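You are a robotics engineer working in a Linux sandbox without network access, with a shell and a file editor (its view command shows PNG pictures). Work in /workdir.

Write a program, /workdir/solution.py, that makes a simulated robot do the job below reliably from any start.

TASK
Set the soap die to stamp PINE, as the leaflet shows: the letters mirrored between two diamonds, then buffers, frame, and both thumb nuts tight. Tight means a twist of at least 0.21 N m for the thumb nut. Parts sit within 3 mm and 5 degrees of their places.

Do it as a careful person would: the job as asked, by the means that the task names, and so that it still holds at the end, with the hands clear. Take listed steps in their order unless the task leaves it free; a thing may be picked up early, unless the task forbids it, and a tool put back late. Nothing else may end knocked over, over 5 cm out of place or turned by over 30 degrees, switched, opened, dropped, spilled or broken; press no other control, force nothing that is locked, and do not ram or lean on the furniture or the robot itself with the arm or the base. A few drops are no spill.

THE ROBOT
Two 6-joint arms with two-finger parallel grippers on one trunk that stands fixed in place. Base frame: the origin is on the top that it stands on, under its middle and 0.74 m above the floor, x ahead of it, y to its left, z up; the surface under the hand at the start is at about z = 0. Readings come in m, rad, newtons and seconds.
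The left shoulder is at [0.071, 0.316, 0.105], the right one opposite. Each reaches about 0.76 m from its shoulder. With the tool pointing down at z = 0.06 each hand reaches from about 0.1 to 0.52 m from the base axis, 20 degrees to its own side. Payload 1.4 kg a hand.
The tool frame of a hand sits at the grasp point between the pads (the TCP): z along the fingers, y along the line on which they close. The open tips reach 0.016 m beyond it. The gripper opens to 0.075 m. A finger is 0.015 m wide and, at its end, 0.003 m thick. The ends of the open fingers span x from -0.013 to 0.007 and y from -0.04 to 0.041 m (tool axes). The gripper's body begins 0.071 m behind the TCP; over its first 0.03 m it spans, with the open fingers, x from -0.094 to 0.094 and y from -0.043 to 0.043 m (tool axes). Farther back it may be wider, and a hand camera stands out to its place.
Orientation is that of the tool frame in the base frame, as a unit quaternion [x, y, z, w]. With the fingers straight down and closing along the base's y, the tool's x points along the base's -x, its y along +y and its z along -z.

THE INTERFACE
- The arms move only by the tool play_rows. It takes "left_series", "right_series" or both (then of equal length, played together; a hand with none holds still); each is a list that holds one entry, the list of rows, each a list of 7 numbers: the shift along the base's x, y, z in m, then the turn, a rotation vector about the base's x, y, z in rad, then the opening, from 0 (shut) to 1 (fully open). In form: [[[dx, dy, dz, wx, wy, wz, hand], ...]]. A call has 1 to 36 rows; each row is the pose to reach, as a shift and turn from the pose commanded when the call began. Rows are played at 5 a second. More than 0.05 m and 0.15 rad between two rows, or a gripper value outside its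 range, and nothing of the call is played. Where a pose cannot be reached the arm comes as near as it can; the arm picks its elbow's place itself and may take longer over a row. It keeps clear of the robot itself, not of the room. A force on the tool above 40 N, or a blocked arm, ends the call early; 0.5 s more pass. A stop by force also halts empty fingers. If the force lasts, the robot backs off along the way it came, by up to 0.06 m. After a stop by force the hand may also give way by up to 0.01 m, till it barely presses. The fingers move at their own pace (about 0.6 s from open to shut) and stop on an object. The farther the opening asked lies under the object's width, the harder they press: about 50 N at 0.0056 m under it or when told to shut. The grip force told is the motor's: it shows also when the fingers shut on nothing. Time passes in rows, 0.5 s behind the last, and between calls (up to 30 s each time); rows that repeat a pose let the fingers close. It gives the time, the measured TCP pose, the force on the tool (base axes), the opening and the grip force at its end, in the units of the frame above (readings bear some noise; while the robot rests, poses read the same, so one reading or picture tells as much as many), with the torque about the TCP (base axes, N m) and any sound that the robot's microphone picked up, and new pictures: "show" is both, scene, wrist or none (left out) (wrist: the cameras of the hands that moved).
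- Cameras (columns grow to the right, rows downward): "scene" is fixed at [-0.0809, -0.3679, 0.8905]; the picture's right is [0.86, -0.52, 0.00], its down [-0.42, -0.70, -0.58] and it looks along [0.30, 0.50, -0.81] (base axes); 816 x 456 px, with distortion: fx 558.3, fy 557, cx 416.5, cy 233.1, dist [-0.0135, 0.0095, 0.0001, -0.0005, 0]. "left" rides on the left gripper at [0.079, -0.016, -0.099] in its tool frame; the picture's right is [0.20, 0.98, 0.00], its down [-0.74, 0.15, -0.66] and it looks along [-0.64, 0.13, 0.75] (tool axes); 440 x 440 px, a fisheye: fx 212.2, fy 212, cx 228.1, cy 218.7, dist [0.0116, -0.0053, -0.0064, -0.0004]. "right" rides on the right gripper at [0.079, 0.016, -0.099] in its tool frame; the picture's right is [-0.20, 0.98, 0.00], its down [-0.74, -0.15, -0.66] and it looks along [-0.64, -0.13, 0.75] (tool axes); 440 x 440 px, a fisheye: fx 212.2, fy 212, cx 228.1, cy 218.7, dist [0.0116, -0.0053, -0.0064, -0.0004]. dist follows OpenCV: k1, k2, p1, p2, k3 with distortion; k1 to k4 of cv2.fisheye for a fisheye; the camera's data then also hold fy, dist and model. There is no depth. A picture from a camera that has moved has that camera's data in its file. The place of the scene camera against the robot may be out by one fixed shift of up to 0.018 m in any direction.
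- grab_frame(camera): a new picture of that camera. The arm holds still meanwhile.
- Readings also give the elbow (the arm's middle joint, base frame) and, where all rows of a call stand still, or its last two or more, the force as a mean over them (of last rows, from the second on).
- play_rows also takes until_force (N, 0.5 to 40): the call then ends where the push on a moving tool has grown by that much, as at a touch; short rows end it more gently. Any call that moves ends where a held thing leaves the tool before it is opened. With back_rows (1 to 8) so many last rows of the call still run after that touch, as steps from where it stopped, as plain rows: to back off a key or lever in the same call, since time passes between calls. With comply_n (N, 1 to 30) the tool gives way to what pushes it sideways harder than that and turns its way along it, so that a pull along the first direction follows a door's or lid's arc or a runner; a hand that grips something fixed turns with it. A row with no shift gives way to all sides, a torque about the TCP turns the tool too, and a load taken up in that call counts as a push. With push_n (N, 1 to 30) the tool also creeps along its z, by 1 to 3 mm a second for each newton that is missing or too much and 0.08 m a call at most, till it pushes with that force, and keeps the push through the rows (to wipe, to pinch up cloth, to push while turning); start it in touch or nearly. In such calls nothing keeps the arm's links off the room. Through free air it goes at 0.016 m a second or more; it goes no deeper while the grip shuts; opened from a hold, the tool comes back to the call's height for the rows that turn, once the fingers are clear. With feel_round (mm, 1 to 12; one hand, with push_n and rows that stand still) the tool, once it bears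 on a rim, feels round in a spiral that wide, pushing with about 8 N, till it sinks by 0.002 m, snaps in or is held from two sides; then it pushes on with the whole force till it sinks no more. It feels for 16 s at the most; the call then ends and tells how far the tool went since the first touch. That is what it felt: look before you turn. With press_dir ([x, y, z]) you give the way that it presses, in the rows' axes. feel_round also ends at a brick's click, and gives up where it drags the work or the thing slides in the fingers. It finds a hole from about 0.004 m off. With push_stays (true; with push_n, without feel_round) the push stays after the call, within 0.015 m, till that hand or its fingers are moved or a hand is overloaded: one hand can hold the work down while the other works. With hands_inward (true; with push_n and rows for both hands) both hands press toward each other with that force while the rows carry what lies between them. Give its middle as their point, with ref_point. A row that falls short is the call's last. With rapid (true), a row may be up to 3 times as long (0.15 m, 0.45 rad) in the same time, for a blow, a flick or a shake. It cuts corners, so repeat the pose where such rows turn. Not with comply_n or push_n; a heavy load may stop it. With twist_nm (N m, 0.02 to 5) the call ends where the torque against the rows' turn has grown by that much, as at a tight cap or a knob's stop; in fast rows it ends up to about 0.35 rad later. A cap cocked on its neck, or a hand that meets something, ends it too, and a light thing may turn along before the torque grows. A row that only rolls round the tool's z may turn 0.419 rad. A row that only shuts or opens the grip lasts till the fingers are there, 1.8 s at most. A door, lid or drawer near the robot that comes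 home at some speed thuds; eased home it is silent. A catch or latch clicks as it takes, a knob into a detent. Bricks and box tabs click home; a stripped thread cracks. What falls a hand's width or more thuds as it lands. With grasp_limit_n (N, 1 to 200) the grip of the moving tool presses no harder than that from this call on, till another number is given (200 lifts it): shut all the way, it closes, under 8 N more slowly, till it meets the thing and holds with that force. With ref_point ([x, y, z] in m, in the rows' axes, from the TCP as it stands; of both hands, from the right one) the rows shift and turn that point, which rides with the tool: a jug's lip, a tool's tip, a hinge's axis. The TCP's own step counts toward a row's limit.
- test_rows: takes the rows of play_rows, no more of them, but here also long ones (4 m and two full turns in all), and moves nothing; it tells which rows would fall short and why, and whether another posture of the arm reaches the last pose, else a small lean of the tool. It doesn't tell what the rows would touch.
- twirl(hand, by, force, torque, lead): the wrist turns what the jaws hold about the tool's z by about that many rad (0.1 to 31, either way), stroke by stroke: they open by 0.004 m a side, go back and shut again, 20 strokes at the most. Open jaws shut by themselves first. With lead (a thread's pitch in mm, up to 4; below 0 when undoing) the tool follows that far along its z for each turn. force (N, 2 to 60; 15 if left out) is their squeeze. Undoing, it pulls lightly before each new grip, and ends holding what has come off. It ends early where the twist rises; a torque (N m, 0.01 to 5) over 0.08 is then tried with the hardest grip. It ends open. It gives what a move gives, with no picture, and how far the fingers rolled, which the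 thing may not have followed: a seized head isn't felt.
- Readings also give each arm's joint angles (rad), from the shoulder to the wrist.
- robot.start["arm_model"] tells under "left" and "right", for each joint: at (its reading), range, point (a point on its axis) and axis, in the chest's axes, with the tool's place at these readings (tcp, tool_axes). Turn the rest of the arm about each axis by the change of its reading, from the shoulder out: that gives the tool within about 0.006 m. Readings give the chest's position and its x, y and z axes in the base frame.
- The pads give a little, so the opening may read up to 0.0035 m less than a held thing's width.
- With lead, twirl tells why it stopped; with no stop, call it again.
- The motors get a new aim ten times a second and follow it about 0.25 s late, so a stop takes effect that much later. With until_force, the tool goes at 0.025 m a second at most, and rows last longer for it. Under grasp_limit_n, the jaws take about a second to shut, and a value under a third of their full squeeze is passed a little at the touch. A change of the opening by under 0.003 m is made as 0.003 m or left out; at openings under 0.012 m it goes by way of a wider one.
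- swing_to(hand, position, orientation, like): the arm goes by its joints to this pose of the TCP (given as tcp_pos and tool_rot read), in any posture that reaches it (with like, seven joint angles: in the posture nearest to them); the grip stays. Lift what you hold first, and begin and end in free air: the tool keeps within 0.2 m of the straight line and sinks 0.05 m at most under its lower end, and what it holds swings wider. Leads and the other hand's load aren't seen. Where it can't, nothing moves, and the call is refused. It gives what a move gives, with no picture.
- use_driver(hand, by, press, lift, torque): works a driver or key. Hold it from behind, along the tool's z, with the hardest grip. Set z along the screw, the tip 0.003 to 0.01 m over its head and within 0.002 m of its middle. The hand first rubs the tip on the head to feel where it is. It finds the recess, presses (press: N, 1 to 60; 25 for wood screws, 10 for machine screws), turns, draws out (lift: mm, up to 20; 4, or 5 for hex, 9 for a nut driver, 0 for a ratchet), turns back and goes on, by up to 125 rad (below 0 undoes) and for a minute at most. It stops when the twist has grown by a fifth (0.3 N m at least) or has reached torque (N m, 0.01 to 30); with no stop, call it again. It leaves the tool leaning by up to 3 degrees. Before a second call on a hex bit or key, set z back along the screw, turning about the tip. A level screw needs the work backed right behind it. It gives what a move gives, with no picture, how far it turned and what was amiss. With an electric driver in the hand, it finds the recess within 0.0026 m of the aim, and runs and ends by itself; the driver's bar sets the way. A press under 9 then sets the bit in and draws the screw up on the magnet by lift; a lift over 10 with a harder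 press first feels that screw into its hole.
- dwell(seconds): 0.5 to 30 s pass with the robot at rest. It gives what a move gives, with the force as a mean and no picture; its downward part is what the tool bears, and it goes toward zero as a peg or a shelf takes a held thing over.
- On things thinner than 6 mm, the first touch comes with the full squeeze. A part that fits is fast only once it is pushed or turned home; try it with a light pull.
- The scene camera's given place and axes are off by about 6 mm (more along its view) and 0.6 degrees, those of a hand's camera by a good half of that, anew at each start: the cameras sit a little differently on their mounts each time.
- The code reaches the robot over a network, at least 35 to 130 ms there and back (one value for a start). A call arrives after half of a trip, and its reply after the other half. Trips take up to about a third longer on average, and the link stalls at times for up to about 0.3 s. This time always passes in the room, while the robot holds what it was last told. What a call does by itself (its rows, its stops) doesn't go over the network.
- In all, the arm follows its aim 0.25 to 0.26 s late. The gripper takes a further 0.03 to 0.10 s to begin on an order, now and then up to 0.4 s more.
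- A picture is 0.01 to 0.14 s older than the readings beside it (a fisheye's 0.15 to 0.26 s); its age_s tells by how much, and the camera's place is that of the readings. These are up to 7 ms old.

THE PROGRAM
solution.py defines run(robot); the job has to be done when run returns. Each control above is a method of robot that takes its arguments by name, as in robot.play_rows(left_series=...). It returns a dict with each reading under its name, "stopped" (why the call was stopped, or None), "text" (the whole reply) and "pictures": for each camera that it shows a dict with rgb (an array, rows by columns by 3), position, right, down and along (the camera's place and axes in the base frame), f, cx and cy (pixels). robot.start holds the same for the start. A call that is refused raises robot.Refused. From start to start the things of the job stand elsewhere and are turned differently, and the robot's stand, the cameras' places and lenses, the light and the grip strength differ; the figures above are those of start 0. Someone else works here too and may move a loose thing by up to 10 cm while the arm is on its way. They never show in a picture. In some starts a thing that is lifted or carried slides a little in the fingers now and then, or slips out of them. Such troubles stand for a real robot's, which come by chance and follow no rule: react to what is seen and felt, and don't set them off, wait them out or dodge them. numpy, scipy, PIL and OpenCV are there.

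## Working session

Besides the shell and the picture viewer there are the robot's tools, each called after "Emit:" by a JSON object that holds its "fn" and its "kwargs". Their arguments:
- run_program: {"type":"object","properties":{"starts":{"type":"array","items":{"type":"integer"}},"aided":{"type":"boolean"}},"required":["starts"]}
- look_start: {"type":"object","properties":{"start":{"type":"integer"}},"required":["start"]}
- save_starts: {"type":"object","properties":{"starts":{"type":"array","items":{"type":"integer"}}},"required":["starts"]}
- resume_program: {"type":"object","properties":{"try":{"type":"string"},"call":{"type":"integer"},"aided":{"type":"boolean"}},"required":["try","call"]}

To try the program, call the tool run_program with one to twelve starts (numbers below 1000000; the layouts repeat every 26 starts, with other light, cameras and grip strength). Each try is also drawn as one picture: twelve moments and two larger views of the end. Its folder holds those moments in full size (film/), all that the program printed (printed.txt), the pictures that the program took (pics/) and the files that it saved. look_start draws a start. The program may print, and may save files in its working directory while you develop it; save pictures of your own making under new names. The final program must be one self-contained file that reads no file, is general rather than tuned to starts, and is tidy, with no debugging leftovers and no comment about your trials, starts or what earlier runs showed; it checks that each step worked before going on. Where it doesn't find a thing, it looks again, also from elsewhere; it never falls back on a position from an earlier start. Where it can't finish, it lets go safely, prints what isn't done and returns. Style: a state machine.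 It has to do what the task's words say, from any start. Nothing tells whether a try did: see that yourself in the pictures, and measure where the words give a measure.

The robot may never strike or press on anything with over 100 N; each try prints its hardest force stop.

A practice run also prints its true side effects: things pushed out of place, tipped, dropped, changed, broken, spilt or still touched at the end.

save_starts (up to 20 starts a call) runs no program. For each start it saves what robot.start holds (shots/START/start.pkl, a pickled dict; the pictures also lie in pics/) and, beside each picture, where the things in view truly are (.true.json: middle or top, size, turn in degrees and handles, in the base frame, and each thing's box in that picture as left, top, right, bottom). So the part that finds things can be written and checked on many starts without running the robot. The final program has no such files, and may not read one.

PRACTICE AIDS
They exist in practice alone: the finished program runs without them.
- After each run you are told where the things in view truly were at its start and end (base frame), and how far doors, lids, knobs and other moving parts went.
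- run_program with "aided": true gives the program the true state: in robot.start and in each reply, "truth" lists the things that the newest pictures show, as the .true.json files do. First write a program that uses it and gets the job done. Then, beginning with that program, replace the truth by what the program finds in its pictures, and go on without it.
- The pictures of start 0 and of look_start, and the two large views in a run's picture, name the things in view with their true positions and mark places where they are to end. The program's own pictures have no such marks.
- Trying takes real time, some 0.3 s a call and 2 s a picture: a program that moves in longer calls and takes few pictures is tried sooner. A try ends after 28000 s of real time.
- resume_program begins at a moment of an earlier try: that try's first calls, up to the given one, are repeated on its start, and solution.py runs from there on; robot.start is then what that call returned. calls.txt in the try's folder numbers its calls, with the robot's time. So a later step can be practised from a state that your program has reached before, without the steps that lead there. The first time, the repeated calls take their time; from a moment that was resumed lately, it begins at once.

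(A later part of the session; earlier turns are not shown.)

```bash
cd /workdir && cat src/75_grasps.py src/80_scene.py
```

```text
# ---------------------------------------------------------------- planning grasps

TIP = 0.016
TURNS = np.arange(24) * 15 * DEG
PICK_SPARE, RELEASE_SPARE, LAYING_GAP = 0.02, 0.008, 0.003
SEAT_WEIGHT, RELAY_COST, COST_MARGIN = 2, 3, 6
NEAR, FAR = 0.28, 0.44
# Points of the hand, and how far each has to stay from the axis of the arm's foot.
FOOT_GUARDS = (((0.087, 0.019, -0.109), 0.077), ((-0.034, 0, -0.055), 0.135))


@dataclass(eq=False)
class Holds:
    """Ways to hold a shape: the tool's pose in the shape's axes, the width between the pads, and a cost."""
    T: np.ndarray
    width: np.ndarray
    cost: np.ndarray


def turned(*vectors):
    """Poses that are turned by these rotation vectors, given in degrees."""
    return pose(rot(np.array(vectors) * DEG))


def make_holds(half, anchors, ways, leans, depths):
    """The tips reach beyond an anchor by a depth; the tool leans about the line on which the fingers close."""
    holds = list(itertools.product(anchors, turned(*ways), leans, depths))
    T = np.array([shifted(way, anchor * X) @ pose(rot(Y * lean * DEG)) @ hand_down((TIP - depth) * Z, 0)
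                  for anchor, way, lean, depth in holds])
    cost = np.array([(anchor / 0.03) ** 2 + (depths[0] - depth) / 0.006 for anchor, _, _, depth in holds])
    return Holds(T, np.round(2 * np.abs(T[:, :3, 1]) @ half, 4), cost + 1 - np.abs(T[:, 1, 1]))


ALL_LEANS = np.arange(-180, 180, 7.5)
HOLDS = {BUFFER: make_holds(BUFFER.half, [0], [0 * Z, 90 * X], ALL_LEANS, (0.004, 0.001)),
         NUT: make_holds(NUT.half, [0], [0 * Z], ALL_LEANS, (0.0025, -0.0005)),
         FRAME: make_holds(FRAME.half, (0, 0.02, -0.02, 0.04, -0.04, 0.055, -0.055), [0 * Z, 180 * Z],
                           np.arange(-37.5, 38, 7.5), (0.007, 0.002, -0.001)),
         **dict.fromkeys(BLOCKS.values(), make_holds(BLOCK_HALF, [0], np.outer((0, 90, 180, 270), Z), ALL_LEANS, [0.002]))}
UPRIGHT = turned(0 * Z)
ON_ITS_SIDE = {BUFFER: turned(90 * Y), **dict.fromkeys(BLOCKS.values(), turned(90 * X, -90 * X, 90 * Y, -90 * Y))}
TIPS = turned(0 * Z, 25 * X, -25 * X, 25 * Y, -25 * Y)


def symmetries(shape):
    """The turns that make no difference to a part."""
    turns = pose(rot(TURNS[:None if shape.round else 1, None] * Z))
    return np.vstack([turns, turns @ turned(180 * X)]) if shape is BUFFER else turns


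def resting(shape, T):
    """The poses, moved up or down till the part touches the table."""
    up = np.abs(T[..., 2, :3])
    reach = shape.half[0] * np.hypot(up[..., 0], up[..., 1]) if shape.round else up[..., :2] @ shape.half[:2]
    return shifted(T, (reach + shape.half[2] * up[..., 2] - T[..., 2, 3])[..., None] * Z)


def hand_points(opening):
    """Points on the fingers and on the gripper's body."""
    sections = np.array(FINGER_SECTIONS[::-1]).T
    fingers = []
    for z in (TIP, 0.008, 0, -0.012, -0.03, -0.056):
        x0, x1, thick = (np.interp(z, sections[0], values) for values in sections[1:])
        fingers += [(x, side * (opening / 2 + y), z) for x in (x0 - 2 * MM, (x0 + x1) / 2, x1)
                    for side in (-1, 1) for y in (0, thick)]
    return np.array(fingers + [(x, y, -0.071) for x in (-0.094, -0.045, 0, 0.045, 0.094) for y in (-0.043, 0, 0.043)])


def clearance(tools, opening, obstacles):
    """The least distances from the hand, at each tool pose, to the obstacles' sides and to the table."""
    points = hand_points(opening) @ np.swapaxes(tools[:, :3, :3], 1, 2) + tools[:, None, :3, 3]
    room = np.full(len(tools), 0.02)
    for body in obstacles:
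        near = body.distance(tools[:, :3, 3]) < 0.15
        if near.any():
            room[near] = np.minimum(room[near], body.distance(points[near]).min(1))
    return room, points[..., 2].min(1)


def foot_room(arm, tools):
    """How much nearer to the arm's own foot the hand could come, from each tool pose."""
    mirror = np.array([1, np.sign(arm.given_mount[1, 3]), 1])
    return np.min([arm.radius(tools[:, :3, :3] @ (mirror * point) + tools[:, :3, 3]) - least
                   for point, least in FOOT_GUARDS], 0)


def tool_costs(arm, tools, opening, obstacles):
    """How awkward each tool pose is for the arm: infinite where it is out of reach or in the way of things."""
    cost = np.full(len(tools), np.inf)
    tilt, inward = np.arccos(np.clip(-tools[:, 2, 2], -1, 1)), foot_room(arm, tools)
    wrist = arm.radius(tools[:, :3, 3] - 0.2 * tools[:, :3, 2])
    live = np.nonzero((tilt < 46 * DEG) & (inward > -0.015) & (wrist < 0.56))[0]
    if len(live):
        room, height = clearance(tools[live], opening, obstacles)
        keep = (room > 0.7 * MM) & (height > 0.7 * MM)
        live, room = live[keep], room[keep]
    if len(live):
        q, reached = arm.solve(tools[live])
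        live, room, q = live[reached], room[reached], q[reached]
    if len(live):
        awkward = ((tilt[live] / (20 * DEG)) ** 2 + (q[:, 5] / (95 * DEG)) ** 4 + np.maximum(0, 1 - room / 0.005)
                   + np.maximum(0, 1.5 - inward[live] / 0.008) ** 2
                   + np.maximum(0, (EASY_ELBOW_BEND + 4 * DEG - q[:, 2]) / (3 * DEG)) ** 2)
        cost[live] = np.where(arm.solve(shifted(tools[live], 0.02 * Z))[1], awkward, np.inf)
    return cost


def hold_costs(arm, places, holds, obstacles, spare, wanted=True):
    """The cost of each wanted hold (rows) at each pose of the part (columns), with the fingers open by spare."""
    cost = np.full((len(holds.T), len(places)), np.inf)
    for width in np.unique(holds.width):
        rows = (holds.width == width) & wanted
        tools = (places[None] @ holds.T[rows, None]).reshape(-1, 4, 4)
        costs = tool_costs(arm, tools, min(width + spare, FULL_OPENING), obstacles)
        for barred in arm.barred:
            costs[np.linalg.norm((tools - barred)[:, :3] * [0.05, 0.05, 0.05, 1], axis=(1, 2)) < 0.02] = np.inf
        cost[rows] = costs.reshape(-1, len(places))
    return cost + holds.cost[:, None] / 2


@dataclass(eq=False)
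class Move:
    """One arm takes a part from a pose to a goal: to its seat, or to a place from which it is better taken.
    There it is let go, and comes to lie at the pose rest."""
    cost: float
    arm: Arm
    start: np.ndarray
    hold: np.ndarray
    width: float
    goal: np.ndarray
    rest: np.ndarray = None

    @property
    def final(self):
        return self.rest is None


@dataclass(eq=False)
class Stage:
    """Goals for a part, how it rests at each, and the cost from there to the end for each arm and hold."""
    goals: np.ndarray
    rests: np.ndarray
    costs: dict


def promising(costs, margin):
    """For each arm in {arm: costs}, which holds come within a margin of the best of all."""
    least = min(cost.min() for cost in costs.values())
    return {arm: cost.min(1) < min(least + margin, np.inf) for arm, cost in costs.items()}


def lays(shape, places, attitudes, tips):
    """Poses in which to let a part go just over the table, level or tipped a little, and how it then rests."""
    rests = resting(shape, (places[:, None] @ attitudes).reshape(-1, 4, 4))
    goals = resting(shape, (places[:, None, None] @ tips @ attitudes[:, None]).reshape(-1, 4, 4))
    return shifted(goals, LAYING_GAP * Z), rests


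class Planner:
    """Finds the next move that brings a part to its seat most easily, by way of the table where need be."""

    def __init__(self, scene, body, seat, relays):
        self.scene, self.body, self.shape, self.arms = scene, body, body.shape, scene.rig.arms
        self.relay_cost = RELAY_COST * 2 ** relays
        self.holds, self.obstacles = HOLDS[self.shape], scene.obstacles(without=body)
        self.starts, self.seats = (T @ symmetries(self.shape) for T in (body.T, seat))
        self.tips = TIPS if lean(body.T) > 20 * DEG else UPRIGHT
        self.picks = {arm: self.costs(arm, self.starts, PICK_SPARE) for arm in self.arms}

    def costs(self, arm, places, spare, wanted=True):
        return hold_costs(arm, places, self.holds, self.obstacles, spare, wanted)

    def cheapest(self, stage):
        moves = []
        for arm, costs in stage.costs.items():
            total = self.picks[arm].min(1)[:, None] + costs
            hold, goal = np.unravel_index(np.argmin(total), total.shape)
            moves.append(Move(total.min(), arm, self.starts[np.argmin(self.picks[arm][hold])], self.holds.T[hold],
                              self.holds.width[hold], stage.goals[goal], None if stage.rests is None else stage.rests[goal]))
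        return min(moves, key=lambda move: move.cost)

    def relay(self, after, places, attitudes, wanted, margin=COST_MARGIN):
        """The stage before another one, at which the part is set on the table with one of the wanted holds."""
        goals, rests = lays(self.shape, places, attitudes, self.tips)
        onward = promising(after.costs, COST_MARGIN)
        later = np.min([self.costs(arm, rests, PICK_SPARE, onward[arm]) + after.costs[arm].min(1)[:, None]
                        for arm in self.arms], (0, 1))
        if self.shape.round and attitudes is UPRIGHT:
            later = np.repeat(later.reshape(-1, len(TURNS)).min(1), len(TURNS))
        later = (later[:, None] + self.relay_cost + 2 * (lean(self.tips) > 0)).ravel()
        keep = later < later.min() + margin
        keep[np.argmin(later)] = True
        return Stage(goals[keep], np.repeat(rests, len(self.tips), 0)[keep],
                     {arm: self.costs(arm, goals[keep], RELEASE_SPARE, wanted[arm]) + later[keep] for arm in self.arms})

    def move(self):
        straight = self.holds.T[:, 2, 2] < -0.999 if self.shape is NUT else True
        seat = Stage(self.seats, None, {arm: SEAT_WEIGHT * self.costs(arm, self.seats, RELEASE_SPARE, straight)
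                                        for arm in self.arms})
        best = self.cheapest(seat)
        if best.cost < self.relay_cost + min(cost.min() for cost in seat.costs.values()):
            return best
        for stage in self.relays(seat):
            best = min(best, self.cheapest(stage), key=lambda move: move.cost)
            if np.isfinite(best.cost):
                break
        return best if np.isfinite(best.cost) else None

    def relays(self, seat):
        """Stages on the table, the handiest first: upright near the arms, upright farther out, and by way of a side."""
        free, takes = self.scene.free_places(self.shape, self.body), promising(self.picks, 3 * COST_MARGIN)
        if not len(free) or not any(take.any() for take in takes.values()):
            return
        near = handy_places(self.scene, free, NEAR)
        yield self.relay(seat, near, UPRIGHT, takes)
        yield self.relay(seat, handy_places(self.scene, free, FAR), UPRIGHT, takes, np.inf)
        if self.shape in ON_ITS_SIDE:
            self.tips = TIPS
            upright_stage = self.relay(seat, near, UPRIGHT, dict.fromkeys(self.arms, True))
            yield self.relay(upright_stage, near, ON_ITS_SIDE[self.shape], takes)


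def plan_put_down(scene, carried):
    """The easiest move that puts a held part on the table, or None."""
    arm, shape = carried.arm, carried.shape
    free, hold = scene.free_places(shape), Holds(inv(carried.T)[None], np.array([carried.width]), np.zeros(1))
    ways = ((UPRIGHT, UPRIGHT), (UPRIGHT, TIPS), (ON_ITS_SIDE.get(shape, UPRIGHT), TIPS)) if len(free) else ()
    for (attitudes, tips), radius in itertools.product(ways, (NEAR, FAR)):
        goals, rests = lays(shape, handy_places(scene, free, radius), attitudes, tips)
        costs = hold_costs(arm, goals, hold, scene.obstacles(), RELEASE_SPARE)[0]
        best = np.argmin(costs)
        if np.isfinite(costs[best]):
            return Move(costs[best], arm, carried.body.T, hold.T[0], carried.width, goals[best], rests[best // len(tips)])


def handy_places(scene, places, radius):
    """Of the free places, those at a few spots that lie at about this radius from one arm or from both."""
    spots, chosen = np.unique(places[:, :3, 3], axis=0), []
    left, right = (np.maximum(np.abs(arm.radius(spots) - radius) - 0.05, 0) for arm in scene.rig.arms)
    for trouble, count in ((left + right, 4), (left, 7), (right, 10)):
        for spot in spots[np.argsort(trouble + 0.1 * np.linalg.norm(spots - scene.die.place, axis=1))]:
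            if len(chosen) < count and all(np.linalg.norm(spot - other) > 0.03 for other in chosen):
                chosen.append(spot)
    return places[(places[:, None, :3, 3] == np.reshape(chosen, (-1, 3))).all(-1).any(-1)]


class Search:
    """Guesses at how far a seat lies from where it was seen; each miss rules out those that would have fitted."""

    def __init__(self, shape, axes):
        reach = 0 if shape.round else STUD_X if shape is FRAME else shape.half[0]
        self.ends = np.outer((-1, 1), reach * axes[:, 0])
        scatter = np.random.default_rng(0).standard_t(4, (1500, 6))
        self.guesses = scatter * [0.8 * MM, 0.8 * MM, 0, 0, 0, 0.25 * DEG if shape is FRAME else 0]
        self.guesses[0] = 0
        self.weights = np.ones(len(self.guesses))

    def fits(self, tried):
        """For each guess (columns), how likely a part at each tried offset (rows) is to go in."""
        off = tried[:, None] - self.guesses
        worst = np.max([np.linalg.norm((off[..., :3] + np.cross(off[..., 3:] * Z, end))[..., :2], axis=-1)
                        for end in self.ends], 0)
        return 1 / (1 + (worst / (1.1 * MM)) ** 4)

    def best(self):
        return self.guesses[np.argmax(self.fits(self.guesses[:300]) @ self.weights)]

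    def missed(self, tried):
        self.weights *= 1 - 0.85 * self.fits(tried[None])[0]


# ---------------------------------------------------------------- knowing the scene

LANDMARKS = ((DIE, find_die, DIE_TOP), (FRAME, find_frame, 0.017), (TRAY, find_tray, 0.006))
PEG_PLACES = (-0.084, -0.028, 0.028, 0.084)
LEAFLET_GAP = 0.065


class Scene:
    """What is known of the things on the table, and the overviews it is known from."""

    def __init__(self, rig):
        self.rig = rig
        self.calibration = Calibration(rig.arms)
        self.views = [View(arm, rig.reply['pictures'][arm.side]) for arm in rig.arms]
        self.marks = {}
        self.board = self.leaflet = None
        self.loose, self.seated, self.phantoms, self.clutter = [], [], [], []

    @property
    def die(self):
        return self.marks[DIE]

    @property
    def studs(self):
        return [Body(STUD, self.die.T @ flat(x, 0, DIE_TOP + STUD.half[2])) for x in (-STUD_X, STUD_X)]

    def nearest_arm(self, place):
        return min(self.rig.arms, key=lambda arm: arm.radius(place))

    def obstacles(self, without=None):
        bodies = [self.die, self.leaflet] + self.studs + self.loose + self.seated
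        if TRAY in self.marks:
            bodies.append(self.marks[TRAY])
        if self.board:
            bodies += [self.board] + [Body(PEG, self.board.T @ flat(x, 0, 0.004)) for x in PEG_PLACES]
        return [body for body in bodies if body is not without]

    def home(self, shape):
        """Where parts of a shape are kept, if that is known."""
        stand = self.board if shape.round else self.marks.get(FRAME if shape is FRAME else TRAY)
        return stand.place if stand else None

    def before_leaflet(self, place):
        """The place, drawn forward if the hand could not be over it for the leaflet."""
        foot = upright(self.leaflet.T @ flat(0, *-LEAFLET.half[1:]), 0)
        x, y, z = apply(inv(foot), place)
        return apply(foot, (x, min(y, max(0, 2 * (abs(x) - LEAFLET.half[0] - LEAFLET_GAP)) - LEAFLET_GAP), z))

    def overview(self, arm):
        self.views.append(self.rig.look(arm))
        return self.views[-1]

    def learn_cameras(self):
        for arm in self.rig.arms:
            views = [view for view in self.views if view.arm is arm]
            arm.white = table_white(views)
            self.calibration.tips[arm] = views[0], find_finger_tips(views)
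        self.calibrate()
        for view in self.views:
            view.forget_pixels()

    def calibrate(self, rounds=3):
        self.calibration.solve(rounds)
        for view in self.views:
            view.update()

    def find_landmarks(self, views):
        """Looks for the die, the frame and the tray, and learns the arms' errors from them."""
        for shape, find, height in LANDMARKS:
            sightings = [(view, found) for view in views for found in [find(view)] if found and found.good(0.6, 100)]
            sightings.sort(key=lambda sighting: -sighting[1].support ** 3 * sighting[1].count)
            seen = [inv(view.camera) @ found.T for view, found in sightings]
            for (view, _), in_camera in zip(sightings, seen):
                T = view.camera @ in_camera
                mark = self.marks.setdefault(shape, Body(shape, upright(T, height)))
                quarters = np.round(wrap(heading(mark.T) - heading(T)) / (np.pi / 2))
                found = fit(shape, T @ flat(yaw=quarters * np.pi / 2), [view], LOOSE, reaches=(5, 3, 2))
                if found.good(0.6, 90) and np.linalg.norm(found.T[:3, 3] - mark.place) < 0.05:
                    self.calibration.add(view, mark, found)
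                    self.calibrate(2)

    def sight_landmarks(self, view):
        """Learns the arm's errors from the landmarks in a view, and tells which those are."""
        seen = []
        for shape, mark in self.marks.items():
            if np.linalg.norm(view.eye - mark.place) < 0.45:
                found = fit(shape, mark.T, [view], LOOSE, (), (10, 6, 3, 2, 2))
                if found.good(0.62, 90):
                    self.calibration.add(view, mark, found)
                    seen.append(mark)
        self.calibrate(1)
        return seen

    def die_in(self, view, blockers=()):
        """The die's pose as this view has it, which is the one to aim at from here."""
        found = fit(DIE, self.die.T, [view], spread((4, 4, 0.15), (0.08, 0.08, 1.5)),
                    self.studs + self.seated + list(blockers), (5, 3, 2, 2))
        return found.T if found.good(0.5, 40) else self.die.T

    def note(self, body):
        """Keeps a sighting of a loose part, in place of what was thought to lie there."""
        known = self.seated + ([] if body.sure else self.phantoms)
        if any(other.shape is body.shape and np.linalg.norm(body.place - other.place) < 0.012 for other in known):
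            return
        if self.leaflet.hides(self.die.place + 0.1 * Z, body.place):
            return
        same = [other for other in self.loose if np.linalg.norm((body.place - other.place)[:2]) < 0.018
                or (other.shape is body.shape is FRAME)]
        if body.sure or not same:
            self.loose = [other for other in self.loose if other not in same] + [body]

    def forget(self, body):
        self.loose = [other for other in self.loose if other is not body]

    def weed(self, view):
        """Forgets the loose parts that a view should show and does not."""
        for body in self.loose:
            if body.sure and np.linalg.norm(body.place - view.eye) < 0.3:
                found = fit(body.shape, body.T, [view], spread((3, 3, 1), 2), self.obstacles(without=body), (5, 3, 2))
                if found.count > 50 and found.support < 0.33:
                    self.forget(body)

    def scan(self, view, shapes):
        """Notes the loose parts of these shapes that a view shows."""
        if any(shape in BLOCKS.values() for shape in shapes):
            for body in find_blocks(view, view.ground(view.centre + (0, -25), 0.03), 0.16):
                if np.linalg.norm(body.place - view.eye) < 0.33:
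                    self.note(self.stood_in_tray(body, view))
        if FRAME in shapes:
            found = find_frame(view)
            if found and found.good(0.6, 100):
                self.note(Body(FRAME, set_down(FRAME, found, [view], ()).T))
        for shape in {BUFFER, NUT} & set(shapes):
            others = [self.leaflet] + [body for body in self.obstacles() if body.shape in BLOCKS.values()]
            for place in round_places(view, shape):
                if np.linalg.norm(place - view.eye) < 0.5 and not any(body.hides(view.eye, place, 4 * MM) for body in others):
                    found = fit_round(shape, place, [view])
                    if found.good(0.55, 40) and -0.002 < found.T[2, 3] < 0.07 and has_colour(view, shape, found.T):
                        self.note(Body(shape, found.T, sure=False))

    def stood_in_tray(self, block, view):
        """A block that is seen standing within the tray is on the tray's floor, which settles its pose."""
        tray = self.marks.get(TRAY)
        if tray and tray.distance(block.place * [1, 1, 0] + tray.place * Z) < 0:
            found = fit_level(block.shape, block.T, TRAY_FLOOR + BLOCK_HALF[2], [view])
            if found.good(0.55, 60):
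                return Body(block.shape, found.T)
        return block

    def find_stands(self, views):
        """Looks for the tray and the peg board, which may have been moved."""
        tray = best_fit(found for found in map(find_tray, views) if found and found.good(0.6, 100))
        if tray:
            self.marks[TRAY] = Body(TRAY, upright(tray.T, TRAY.half[2]))
        board = best_fit(found for found in map(find_board, views) if found and found.good(0.6, 100)
                         and all(body.distance(found.T[:3, 3]) > 0.02 for body in self.marks.values()))
        if board:
            self.board = Body(BOARD, upright(board.T, BOARD.half[2]))

    def free_places(self, shape, without=None):
        """Upright poses on the table at which a part and the fingers round it are clear of everything."""
        corner, cell = np.array([0.0, -0.6]), 0.01
        cells = np.dstack([corner + cell * np.moveaxis(np.indices((56, 121)), 0, -1), np.zeros((56, 121))])
        free = np.any([shows_table(view, cells) & view.sees(cells) for view in self.views], 0)
        free &= (self.leaflet.distance(cells) > 0.04) & ~self.leaflet.hides(self.die.place, cells)
        free &= np.min([np.linalg.norm(cells, axis=-1)] + [arm.radius(cells) for arm in self.rig.arms], 0) > 0.12
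        for body in self.obstacles(without) + self.clutter:
            free &= body.distance(cells + min(body.place[2], 0.03) * Z) > 0.004
        room = cell * cv2.distanceTransform(np.pad(free, 1).astype(np.uint8), cv2.DIST_L2, 5)[1:-1, 1:-1]
        spots = cells[::2, ::2][room[::2, ::2] > 0.046] + shape.half * Z
        places = pose(np.tile(rot(TURNS[:, None] * Z), (len(spots), 1, 1)), np.repeat(spots, len(TURNS), 0))
        along = np.linspace(-1, 1, 7)[:, None] * (shape.half[0] - shape.half[1]).clip(0)
        index = np.round((places[:, None, :2, 3] + along * places[:, None, :2, 0] - corner) / cell).astype(int)
        index = index.clip(0, np.array(room.shape) - 1)
        return places[room[index[..., 0], index[..., 1]].min(1) > 0.042]
```

```bash
cd /workdir && cat src/85_hands.py && sed -n 1,300p src/90_job.py
```

```text
# ---------------------------------------------------------------- a part in the hand, and a hand on a nut

GRIP_FORCE = {BUFFER: 15}
HARDEST_GRIP = 200
SLIDES = ((0, 0, 0), (0, 4, 0), (4, 0, 0), (-4, 0, 0), (0, 2, 10), (0, 2, -10))
ROLLS = np.arange(-105, 106, 15) * DEG
TURNING_HEIGHT, TURNING_OPENING = 0.0615, 0.046


class Carried:
    """A part between the fingers of an arm; T is its pose in the tool's axes."""

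    def __init__(self, arm, shape, width, T):
        self.arm, self.shape, self.width = arm, shape, width
        self.gripped = self.T = T

    @property
    def present(self):
        return abs(self.arm.opening - self.width) < 0.005

    @property
    def body(self):
        return Body(self.shape, self.arm.tool @ self.T)

    @property
    def hull(self):
        corners = np.array(list(itertools.product((-1, 1), repeat=3))) * self.shape.half
        return np.vstack([HAND_HULL, apply(self.T, corners)])

    def sight(self, view, blockers):
        """Finds in a view how the part sits in the hand, also where it has slid between the fingers."""
        if not self.present:
            raise Setback('the part has slipped out')
        axes, guess = view.tool[:3, :3], view.tool @ self.gripped
        found = fit(self.shape, guess, [view], spread((0.8, 0.4, 0.5), (0.6, 1.2, 0.6), axes), blockers, (4, 2, 2))
        slid = max((fit(self.shape, guess, [view], spread((5, 0.4, 5), (0.6, 10, 0.6), axes), blockers, (7, 4, 2, 2),
                        moved(guess, np.r_[axes @ (x * MM, 0, z * MM), axes[:, 1] * turn * DEG]))
                    for x, z, turn in SLIDES), key=lambda other: other.support)
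        self.fits = found, slid
        best = slid if slid.support > found.support + 0.08 and slid.count > 0.6 * found.count else found
        before, after = (view.project(apply(T, self.shape.edges[:, :3])) for T in (guess, best.T))
        self.shift = np.linalg.norm(after - before, axis=1).mean()
        if self.shift > 2:
            found, self.gripped = best, inv(view.tool) @ best.T
        self.T = inv(view.tool) @ found.T

    def hangs_lower(self, depth):
        """Takes in a felt height: the part lies that much lower, on the line along which the camera sees it."""
        ray = self.T[:3, 3] - self.arm.mount()[:3, 3]
        self.gripped = self.T = shifted(self.T, ray * depth / -(self.arm.tool[2, :3] @ ray))


class Turner:
    """A hand over a stud that rolls about it, as far as the arm lets it; a greater roll tightens the nut."""

    def __init__(self, rig, arm, stud, tool):
        self.rig, self.arm = rig, arm
        self.stud = flat(*stud[:2])
        self.roll = wrap(arm.azimuth(stud) - heading(tool) - np.pi)
        self.base = flat(yaw=self.roll) @ inv(self.stud) @ tool
        path, reached = arm.solve(self.tools(ROLLS))
        free = [ok and rig.allows(arm, route(arm, q)) for q, ok in zip(path, reached)]
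        runs = [list(run) for ok, run in itertools.groupby(range(len(ROLLS)), free.__getitem__) if ok]
        self.first, self.last = ROLLS[max(runs, key=len, default=[0])][[0, -1]]

    def tools(self, rolls, press=0.0):
        return shifted(self.stud @ pose(rot(-np.multiply.outer(rolls, Z))) @ self.base, -press * Z)

    def roll_to(self, roll, press=0.0, **options):
        path, _ = self.arm.solve(self.tools(np.linspace(self.roll, roll, 21)[1:], press))
        try:
            self.rig.follow({self.arm: path}, **options)
        finally:
            self.roll = wrap(self.arm.azimuth(self.stud[:3, 3]) - heading(self.arm.tool) - np.pi)

    def nudge(self, angle, press=0.0):
        """Rolls on a little, and tells the twist that the wrist then reads."""
        self.roll = min(self.roll + angle, self.last)
        self.rig.play({self.arm: [self.arm.solve(self.tools(self.roll, press))[0] - self.arm.droop] * 2})
        return self.rig.reply[f'{self.arm.side}_wrist_torque'][2]

    def open(self):
        self.rig.set_grip(self.arm, TURNING_OPENING)

    def shut(self):
        self.rig.set_grip(self.arm, 0, grasp_limit_n=HARDEST_GRIP)
        if abs(self.arm.opening - 2 * NUT.half[0]) > 0.004:
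            raise Setback('the nut is not between the fingers')


# ---------------------------------------------------------------- the job

POCKET_PITCH, POCKET_DEPTH = 0.026, 0.008
FRAME_BED = DIE_HEIGHT + 2 * BUFFER.half[2]
NUT_BED = FRAME_BED + 2 * FRAME.half[2]
THREAD_LENGTH = 0.009
SEATING_TWIST, TIGHT_TWIST = 0.18, 0.33
DAB_DEPTH, TOUCH_GIVE, CAUGHT_DEPTH, SUNK_DEPTH = 0.0065, 0.0005, 0.0013, 0.0037
SIDEWAYS = np.array([1, 1, 0, 0, 0, 1])
MOST_TRIES, MOST_RELAYS, MOST_DABS, MOST_TURNS = 12, 8, 12, 12
SURVEY_BEARINGS = ((20, -50), (-10, 0), (-50, 48))
SWEEP = ((0, 0, 0.14, 0, -85), (8, -0.03, 0.09, 0, -45), (-8, 0.04, 0.12, 12, 0), (0, 0, 0.09, 0, 50), (0, 0, 0.13, 0, 90))
BOTH_WAYS_UP = (BLOCKS['I'], BLOCKS['N'], BLOCKS['diamond'], FRAME)


@dataclass(eq=False)
class Step:
    """A part and its seat: x along the die, the heights of its foot there and where it first meets the die."""
    name: str
    shape: Shape
    x: float
    bed: float
    entry: float
    body: Body = None
    tight: bool = False
    tries: int = 0
    relays: int = 0

    @property
    def rim(self):
        return self.entry - self.bed

    def seat(self, die):
        return die @ flat(self.x, 0, self.bed + self.shape.half[2] - DIE_TOP)

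    def takes(self, T, die):
        """Whether a part at this pose is on the seat; a loose nut may be anywhere on its thread."""
        off = step_to(self.seat(die), T)
        if self.shape.round:
            off[3:] = lean(T), 0, 0
        elif self.shape in BOTH_WAYS_UP:
            off[3:] = lean(T), 0, wrap(heading(T) - heading(die), np.pi)
        highest = 2.5 * MM + (THREAD_LENGTH if self.shape is NUT and not self.tight else 0)
        return np.linalg.norm(off[:2]) < 3 * MM and -3 * MM < off[2] < highest and np.linalg.norm(off[3:]) < 6 * DEG


def leaflet_steps(word='PINE'):
    def block(name, pocket):
        return Step(f'{name} in pocket {pocket + 1}', BLOCKS[name], (pocket - 2.5) * POCKET_PITCH,
                    DIE_HEIGHT - POCKET_DEPTH, DIE_HEIGHT)

    studs = (('left', -STUD_X), ('right', STUD_X))
    return ([block(letter, 4 - k) for k, letter in enumerate(word)] + [block('diamond', k) for k in (0, 5)]
            + [Step(f'{side} buffer', BUFFER, x, DIE_HEIGHT, STUD_TOP) for side, x in studs]
            + [Step('frame', FRAME, 0, FRAME_BED, STUD_TOP)]
            + [Step(f'{side} thumb nut', NUT, x, NUT_BED, STUD_TOP) for side, x in studs])


class Job:
    """A state machine: each state does one thing, checks it, and returns the next state."""

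    def __init__(self, robot):
        self.rig = Rig(robot)
        self.scene = Scene(self.rig)
        self.steps = leaflet_steps()
        # Tightening one nut eases the frame under the other, so the first is tried again.
        self.to_tighten = self.steps[-2:] + self.steps[-2:-1]
        self.step = self.steps[0]
        self.ready = self.examined = self.quitting = False
        self.part = self.move = self.carried = self.target = self.drift = self.turner = self.clue = None
        self.type_heading = self.turns = 0

    def run(self):
        state = self.survey
        while state:
            state = self.advance(state)

    def advance(self, state):
        try:
            return state()
        except (Setback, self.rig.robot.Refused) as trouble:
            print(f'{self.step.name}: {trouble}')
            self.step.tries += 1
            self.quitting |= self.step.tries >= MOST_TRIES
            if self.step.tries < MOST_TRIES + 3:
                return self.recover
            return self.report if state == self.let_go else self.let_go

    # ---- getting to know the table

    def survey(self):
        rig, scene = self.rig, self.scene
        roll, known = (0, 40, -40)[self.step.tries % 3] * DEG, len(scene.views) if self.step.tries else 0
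        for arm in rig.arms:
            arm.grip = FULL_OPENING
        for bearings in SURVEY_BEARINGS:
            rig.follow({arm: route(arm, posture(arm, polar_pose(arm, bearing * DEG, 0.22, 0.18, 10 * DEG, roll)))
                        for arm, bearing in zip(rig.arms, bearings)})
            for arm in rig.arms:
                scene.overview(arm)
        rig.park(rig.arms)
        scene.learn_cameras()
        scene.find_landmarks(scene.views[known:])
        if DIE not in scene.marks:
            raise Setback('the die is not to be seen')
        return self.learn_arms

    def learn_arms(self):
        """Each arm looks at a landmark from several postures, which shows how it is off its readings."""
        scene = self.scene
        for arm in self.rig.arms:
            marks = sorted(scene.marks.values(), key=lambda mark: arm.radius(mark.place))
            mark = scene.die if scene.nearest_arm(scene.die.place) is arm else marks[0]
            azimuth, radius = arm.azimuth(mark.place), np.clip(arm.radius(mark.place), 0.22, 0.33)
            seen = []
            for turn, out, height, tilt, roll in SWEEP:
                self.rig.go(arm, posture(arm, polar_pose(arm, azimuth + turn * DEG, radius + out, height,
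                                                         tilt * DEG, roll * DEG)))
                seen += scene.sight_landmarks(scene.overview(arm))
            if seen.count(mark) < 2 and arm.radius(mark.place) < 0.45:
                del scene.marks[mark.shape]
                raise Setback(f'the {mark.shape.name} is not where it was')
        return self.tie_arms

    def tie_arms(self):
        """Each arm looks from above at every landmark within its reach, so that both agree on places."""
        rig, scene = self.rig, self.scene
        scene.leaflet = find_leaflet(scene.views, scene.die.T)
        for arm in rig.arms:
            rig.make_room(arm)
            for mark in sorted(scene.marks.values(), key=lambda mark: arm.azimuth(mark.place)):
                place = scene.before_leaflet(mark.place)
                for back, height, roll in ((0.06, 0.18, -35), (0, 0.12, 35)) * bool(arm.radius(place) < 0.64):
                    q = viewpoint(arm, place + back * unit(arm.foot - place), height, roll * DEG)
                    if rig.allows(arm, route(arm, q)):
                        rig.go(arm, q)
                        scene.find_landmarks([scene.overview(arm)])
        scene.calibrate()
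        scene.leaflet = find_leaflet(scene.views, scene.die.T)
        return self.take_stock

    def take_stock(self):
        scene = self.scene
        if FRAME in scene.marks:
            scene.note(Body(FRAME, scene.marks[FRAME].T))
        scene.find_stands(scene.views)
        if TRAY in scene.marks:
            for roll in (-40, 40):
                scene.scan(self.look_at(scene.home(self.step.shape), 0.13, roll), BLOCKS.values())
        for view in scene.views:
            scene.scan(view, (BUFFER, NUT))
        self.type_heading = next((heading(body.T) for body in scene.loose if body.shape.name in 'EL'), 0)
        self.ready = True
        return self.choose

    def look_at(self, place, height, roll):
        arm = self.scene.nearest_arm(place)
        arm.grip = FULL_OPENING
        self.rig.go(arm, viewpoint(arm, place, height, roll * DEG))
        return self.rig.look(arm)

    # ---- finding the next part

    def choose(self):
        step = next((step for step in self.steps if not step.body), None)
        if step:
            self.step = step
            return self.locate
        if self.to_tighten:
            self.step = self.to_tighten[0]
            return self.reach_nut
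        return self.finish

    def candidates(self):
        return [body for body in self.scene.loose if body.shape is self.step.shape]

    def locate(self):
        if not self.candidates():
            return self.search
        near = (self.step.seat(self.scene.die.T) if self.clue is None else self.clue)[:3, 3]
        self.part = min(self.candidates(), key=lambda body: np.linalg.norm(body.place - near))
        if not self.part.sure:
            return self.examine
        return self.accept if self.step.takes(self.part.T, self.scene.die.T) else self.plan

    def lookouts(self):
        """Places to look at, each with a height and a roll: where the part last was, where it is kept,
        round both, and then all over the table."""
        spots = [None if self.clue is None else self.clue[:3, 3], self.scene.home(self.step.shape)]
        spots = [spot for spot in spots if spot is not None]
        yield from ((spot, height, roll) for spot in spots for height, roll in ((0.17, 0), (0.13, -60), (0.13, 60)))
        yield from ((spot + np.r_[offset, 0], 0.15, 0) for spot in spots for offset in circle(0.09, corners=4))
        for arm in self.rig.arms:
            for radius, bearings in ((0.2, (25, -15, -60)), (0.36, (-45, -15, 10))):
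                for bearing in np.sign(arm.foot[1]) * np.array(bearings) * DEG:
                    yield polar_pose(arm, bearing, radius, 0)[:3, 3], 0.16, (-40, 40)[self.step.tries % 2]

    def search(self):
        scene = self.scene
        for place, height, roll in self.lookouts():
            view = self.look_at(scene.before_leaflet(place), height, roll)
            scene.weed(view)
            scene.find_stands([view])
            scene.scan(view, [self.step.shape])
            if self.candidates():
                self.examined = True
                return self.locate
        scene.phantoms.clear()
        self.step.tries += 2
        raise Setback('the part is not to be seen')

    def examine(self):
        """Looks closely at a part from two sides, to see how it lies."""
        scene, part = self.scene, self.part
        scene.forget(part)
        views = [self.look_at(scene.before_leaflet(part.place), 0.088, roll) for roll in (-45, 45)]
        blockers = [body for body in scene.obstacles() if body.sure]
        if part.shape.round:
            places = [place for view in views for place in round_places(view, part.shape)]
            place = min(places, key=lambda place: np.linalg.norm(place - part.place), default=part.place)
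            found = fit_round(part.shape, place, views, blockers)
        else:
            found = fit_leaning(part.shape, part.T, views, blockers)
        self.last = found
        if found.good(0.5, 60) and (not part.shape.round or any(has_colour(view, part.shape, found.T) for view in views)):
            scene.note(Body(part.shape, found.T))
        if not any(np.linalg.norm(body.place - part.place) < 0.012 for body in self.candidates()):
            scene.phantoms.append(part)
        self.examined = True
        return self.locate

    # ---- picking it up

    def plan(self):
        scene, part = self.scene, self.part
        if part.shape in BOTH_WAYS_UP:
            way = heading(scene.die.T) if part.shape is FRAME else self.type_heading
            if np.cos(heading(part.T) - (way if self.clue is None else heading(self.clue))) < 0:
                part.T = part.T @ flat(yaw=np.pi)
        self.move = self.allowed_move(lambda: Planner(scene, part, self.step.seat(scene.die.T), self.step.relays).move())
        if not self.move:
            self.lose_part()
            scene.loose = [body for body in scene.loose if body.sure or np.linalg.norm(body.place - part.place) > 0.1]
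            raise Setback('there is no way to take the part')
        part.T = self.move.start
        return self.reach

    def allowed_move(self, planner):
        """The first of a planner's moves at whose ends the arm keeps clear of the robot itself."""
        for move in itertools.islice(iter(planner, None), 20):
            self.rig.make_room(move.arm)
            ends = [move.goal] if self.carried else [move.start, move.goal]
            refused = [end @ move.hold for end in ends
                       if not self.rig.allows(move.arm, route(move.arm, posture(move.arm, end @ move.hold)))]
            if not refused:
                return move
            move.arm.barred += refused
        for arm in self.rig.arms:
            arm.barred.clear()

    def lose_part(self):
        self.scene.forget(self.part)
        self.clue = self.part.T

    def sight_part(self, shift_mm, reaches):
        """Sharpens the pose of the part that is to be taken with a new picture."""
        part, view = self.part, self.rig.look(self.move.arm)
        level = lean(part.T) < 3 * DEG
        prior = spread((shift_mm, shift_mm, 0.5), (0.5, 0.5, 4)) if level else spread((shift_mm, shift_mm, 1.5), 3)
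        found = self.last = fit(part.shape, part.T, [view], prior, self.scene.obstacles(without=part), reaches)
        self.off = step_to(part.T, found.T)
        astray = np.linalg.norm(found.T[:3, 3] - part.place) > (0.015 if self.examined else 0.006)
        if astray or not found.good(0.45, 20):
            self.lose_part()
            self.scene.weed(view)
            self.scene.find_stands([view])
            self.scene.scan(view, [part.shape])
            self.examined = True
            raise Setback('the part is not where it was')
        part.T = found.T
        return view

    def reach(self):
        rig, arm, hold = self.rig, self.move.arm, self.move.hold
        arm.grip = min(self.move.width + PICK_SPARE, FULL_OPENING)
        rig.go(arm, climb(arm, posture(arm, self.part.T @ hold), HAND_HULL)[-1])
        self.sight_part(6, (12, 8, 4, 2, 2))
        rig.settle(arm, shifted(self.part.T @ hold, 0.02 * Z), tries=1, speed=0.012)
        self.sight_part(2.5, (6, 3, 2))
        rig.settle(arm, self.part.T @ hold, 1.2 * MM, 4)
        if np.linalg.norm(step_to(arm.tool, self.part.T @ hold)[:3] * [0.8, 0.8, 1]) > 3.5 * MM:
            arm.barred.append(self.part.T @ hold)
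            self.lose_part()
            raise Setback('the fingers do not get round the part')
        return self.grasp

    def grasp(self):
        move, shape = self.move, self.part.shape
```

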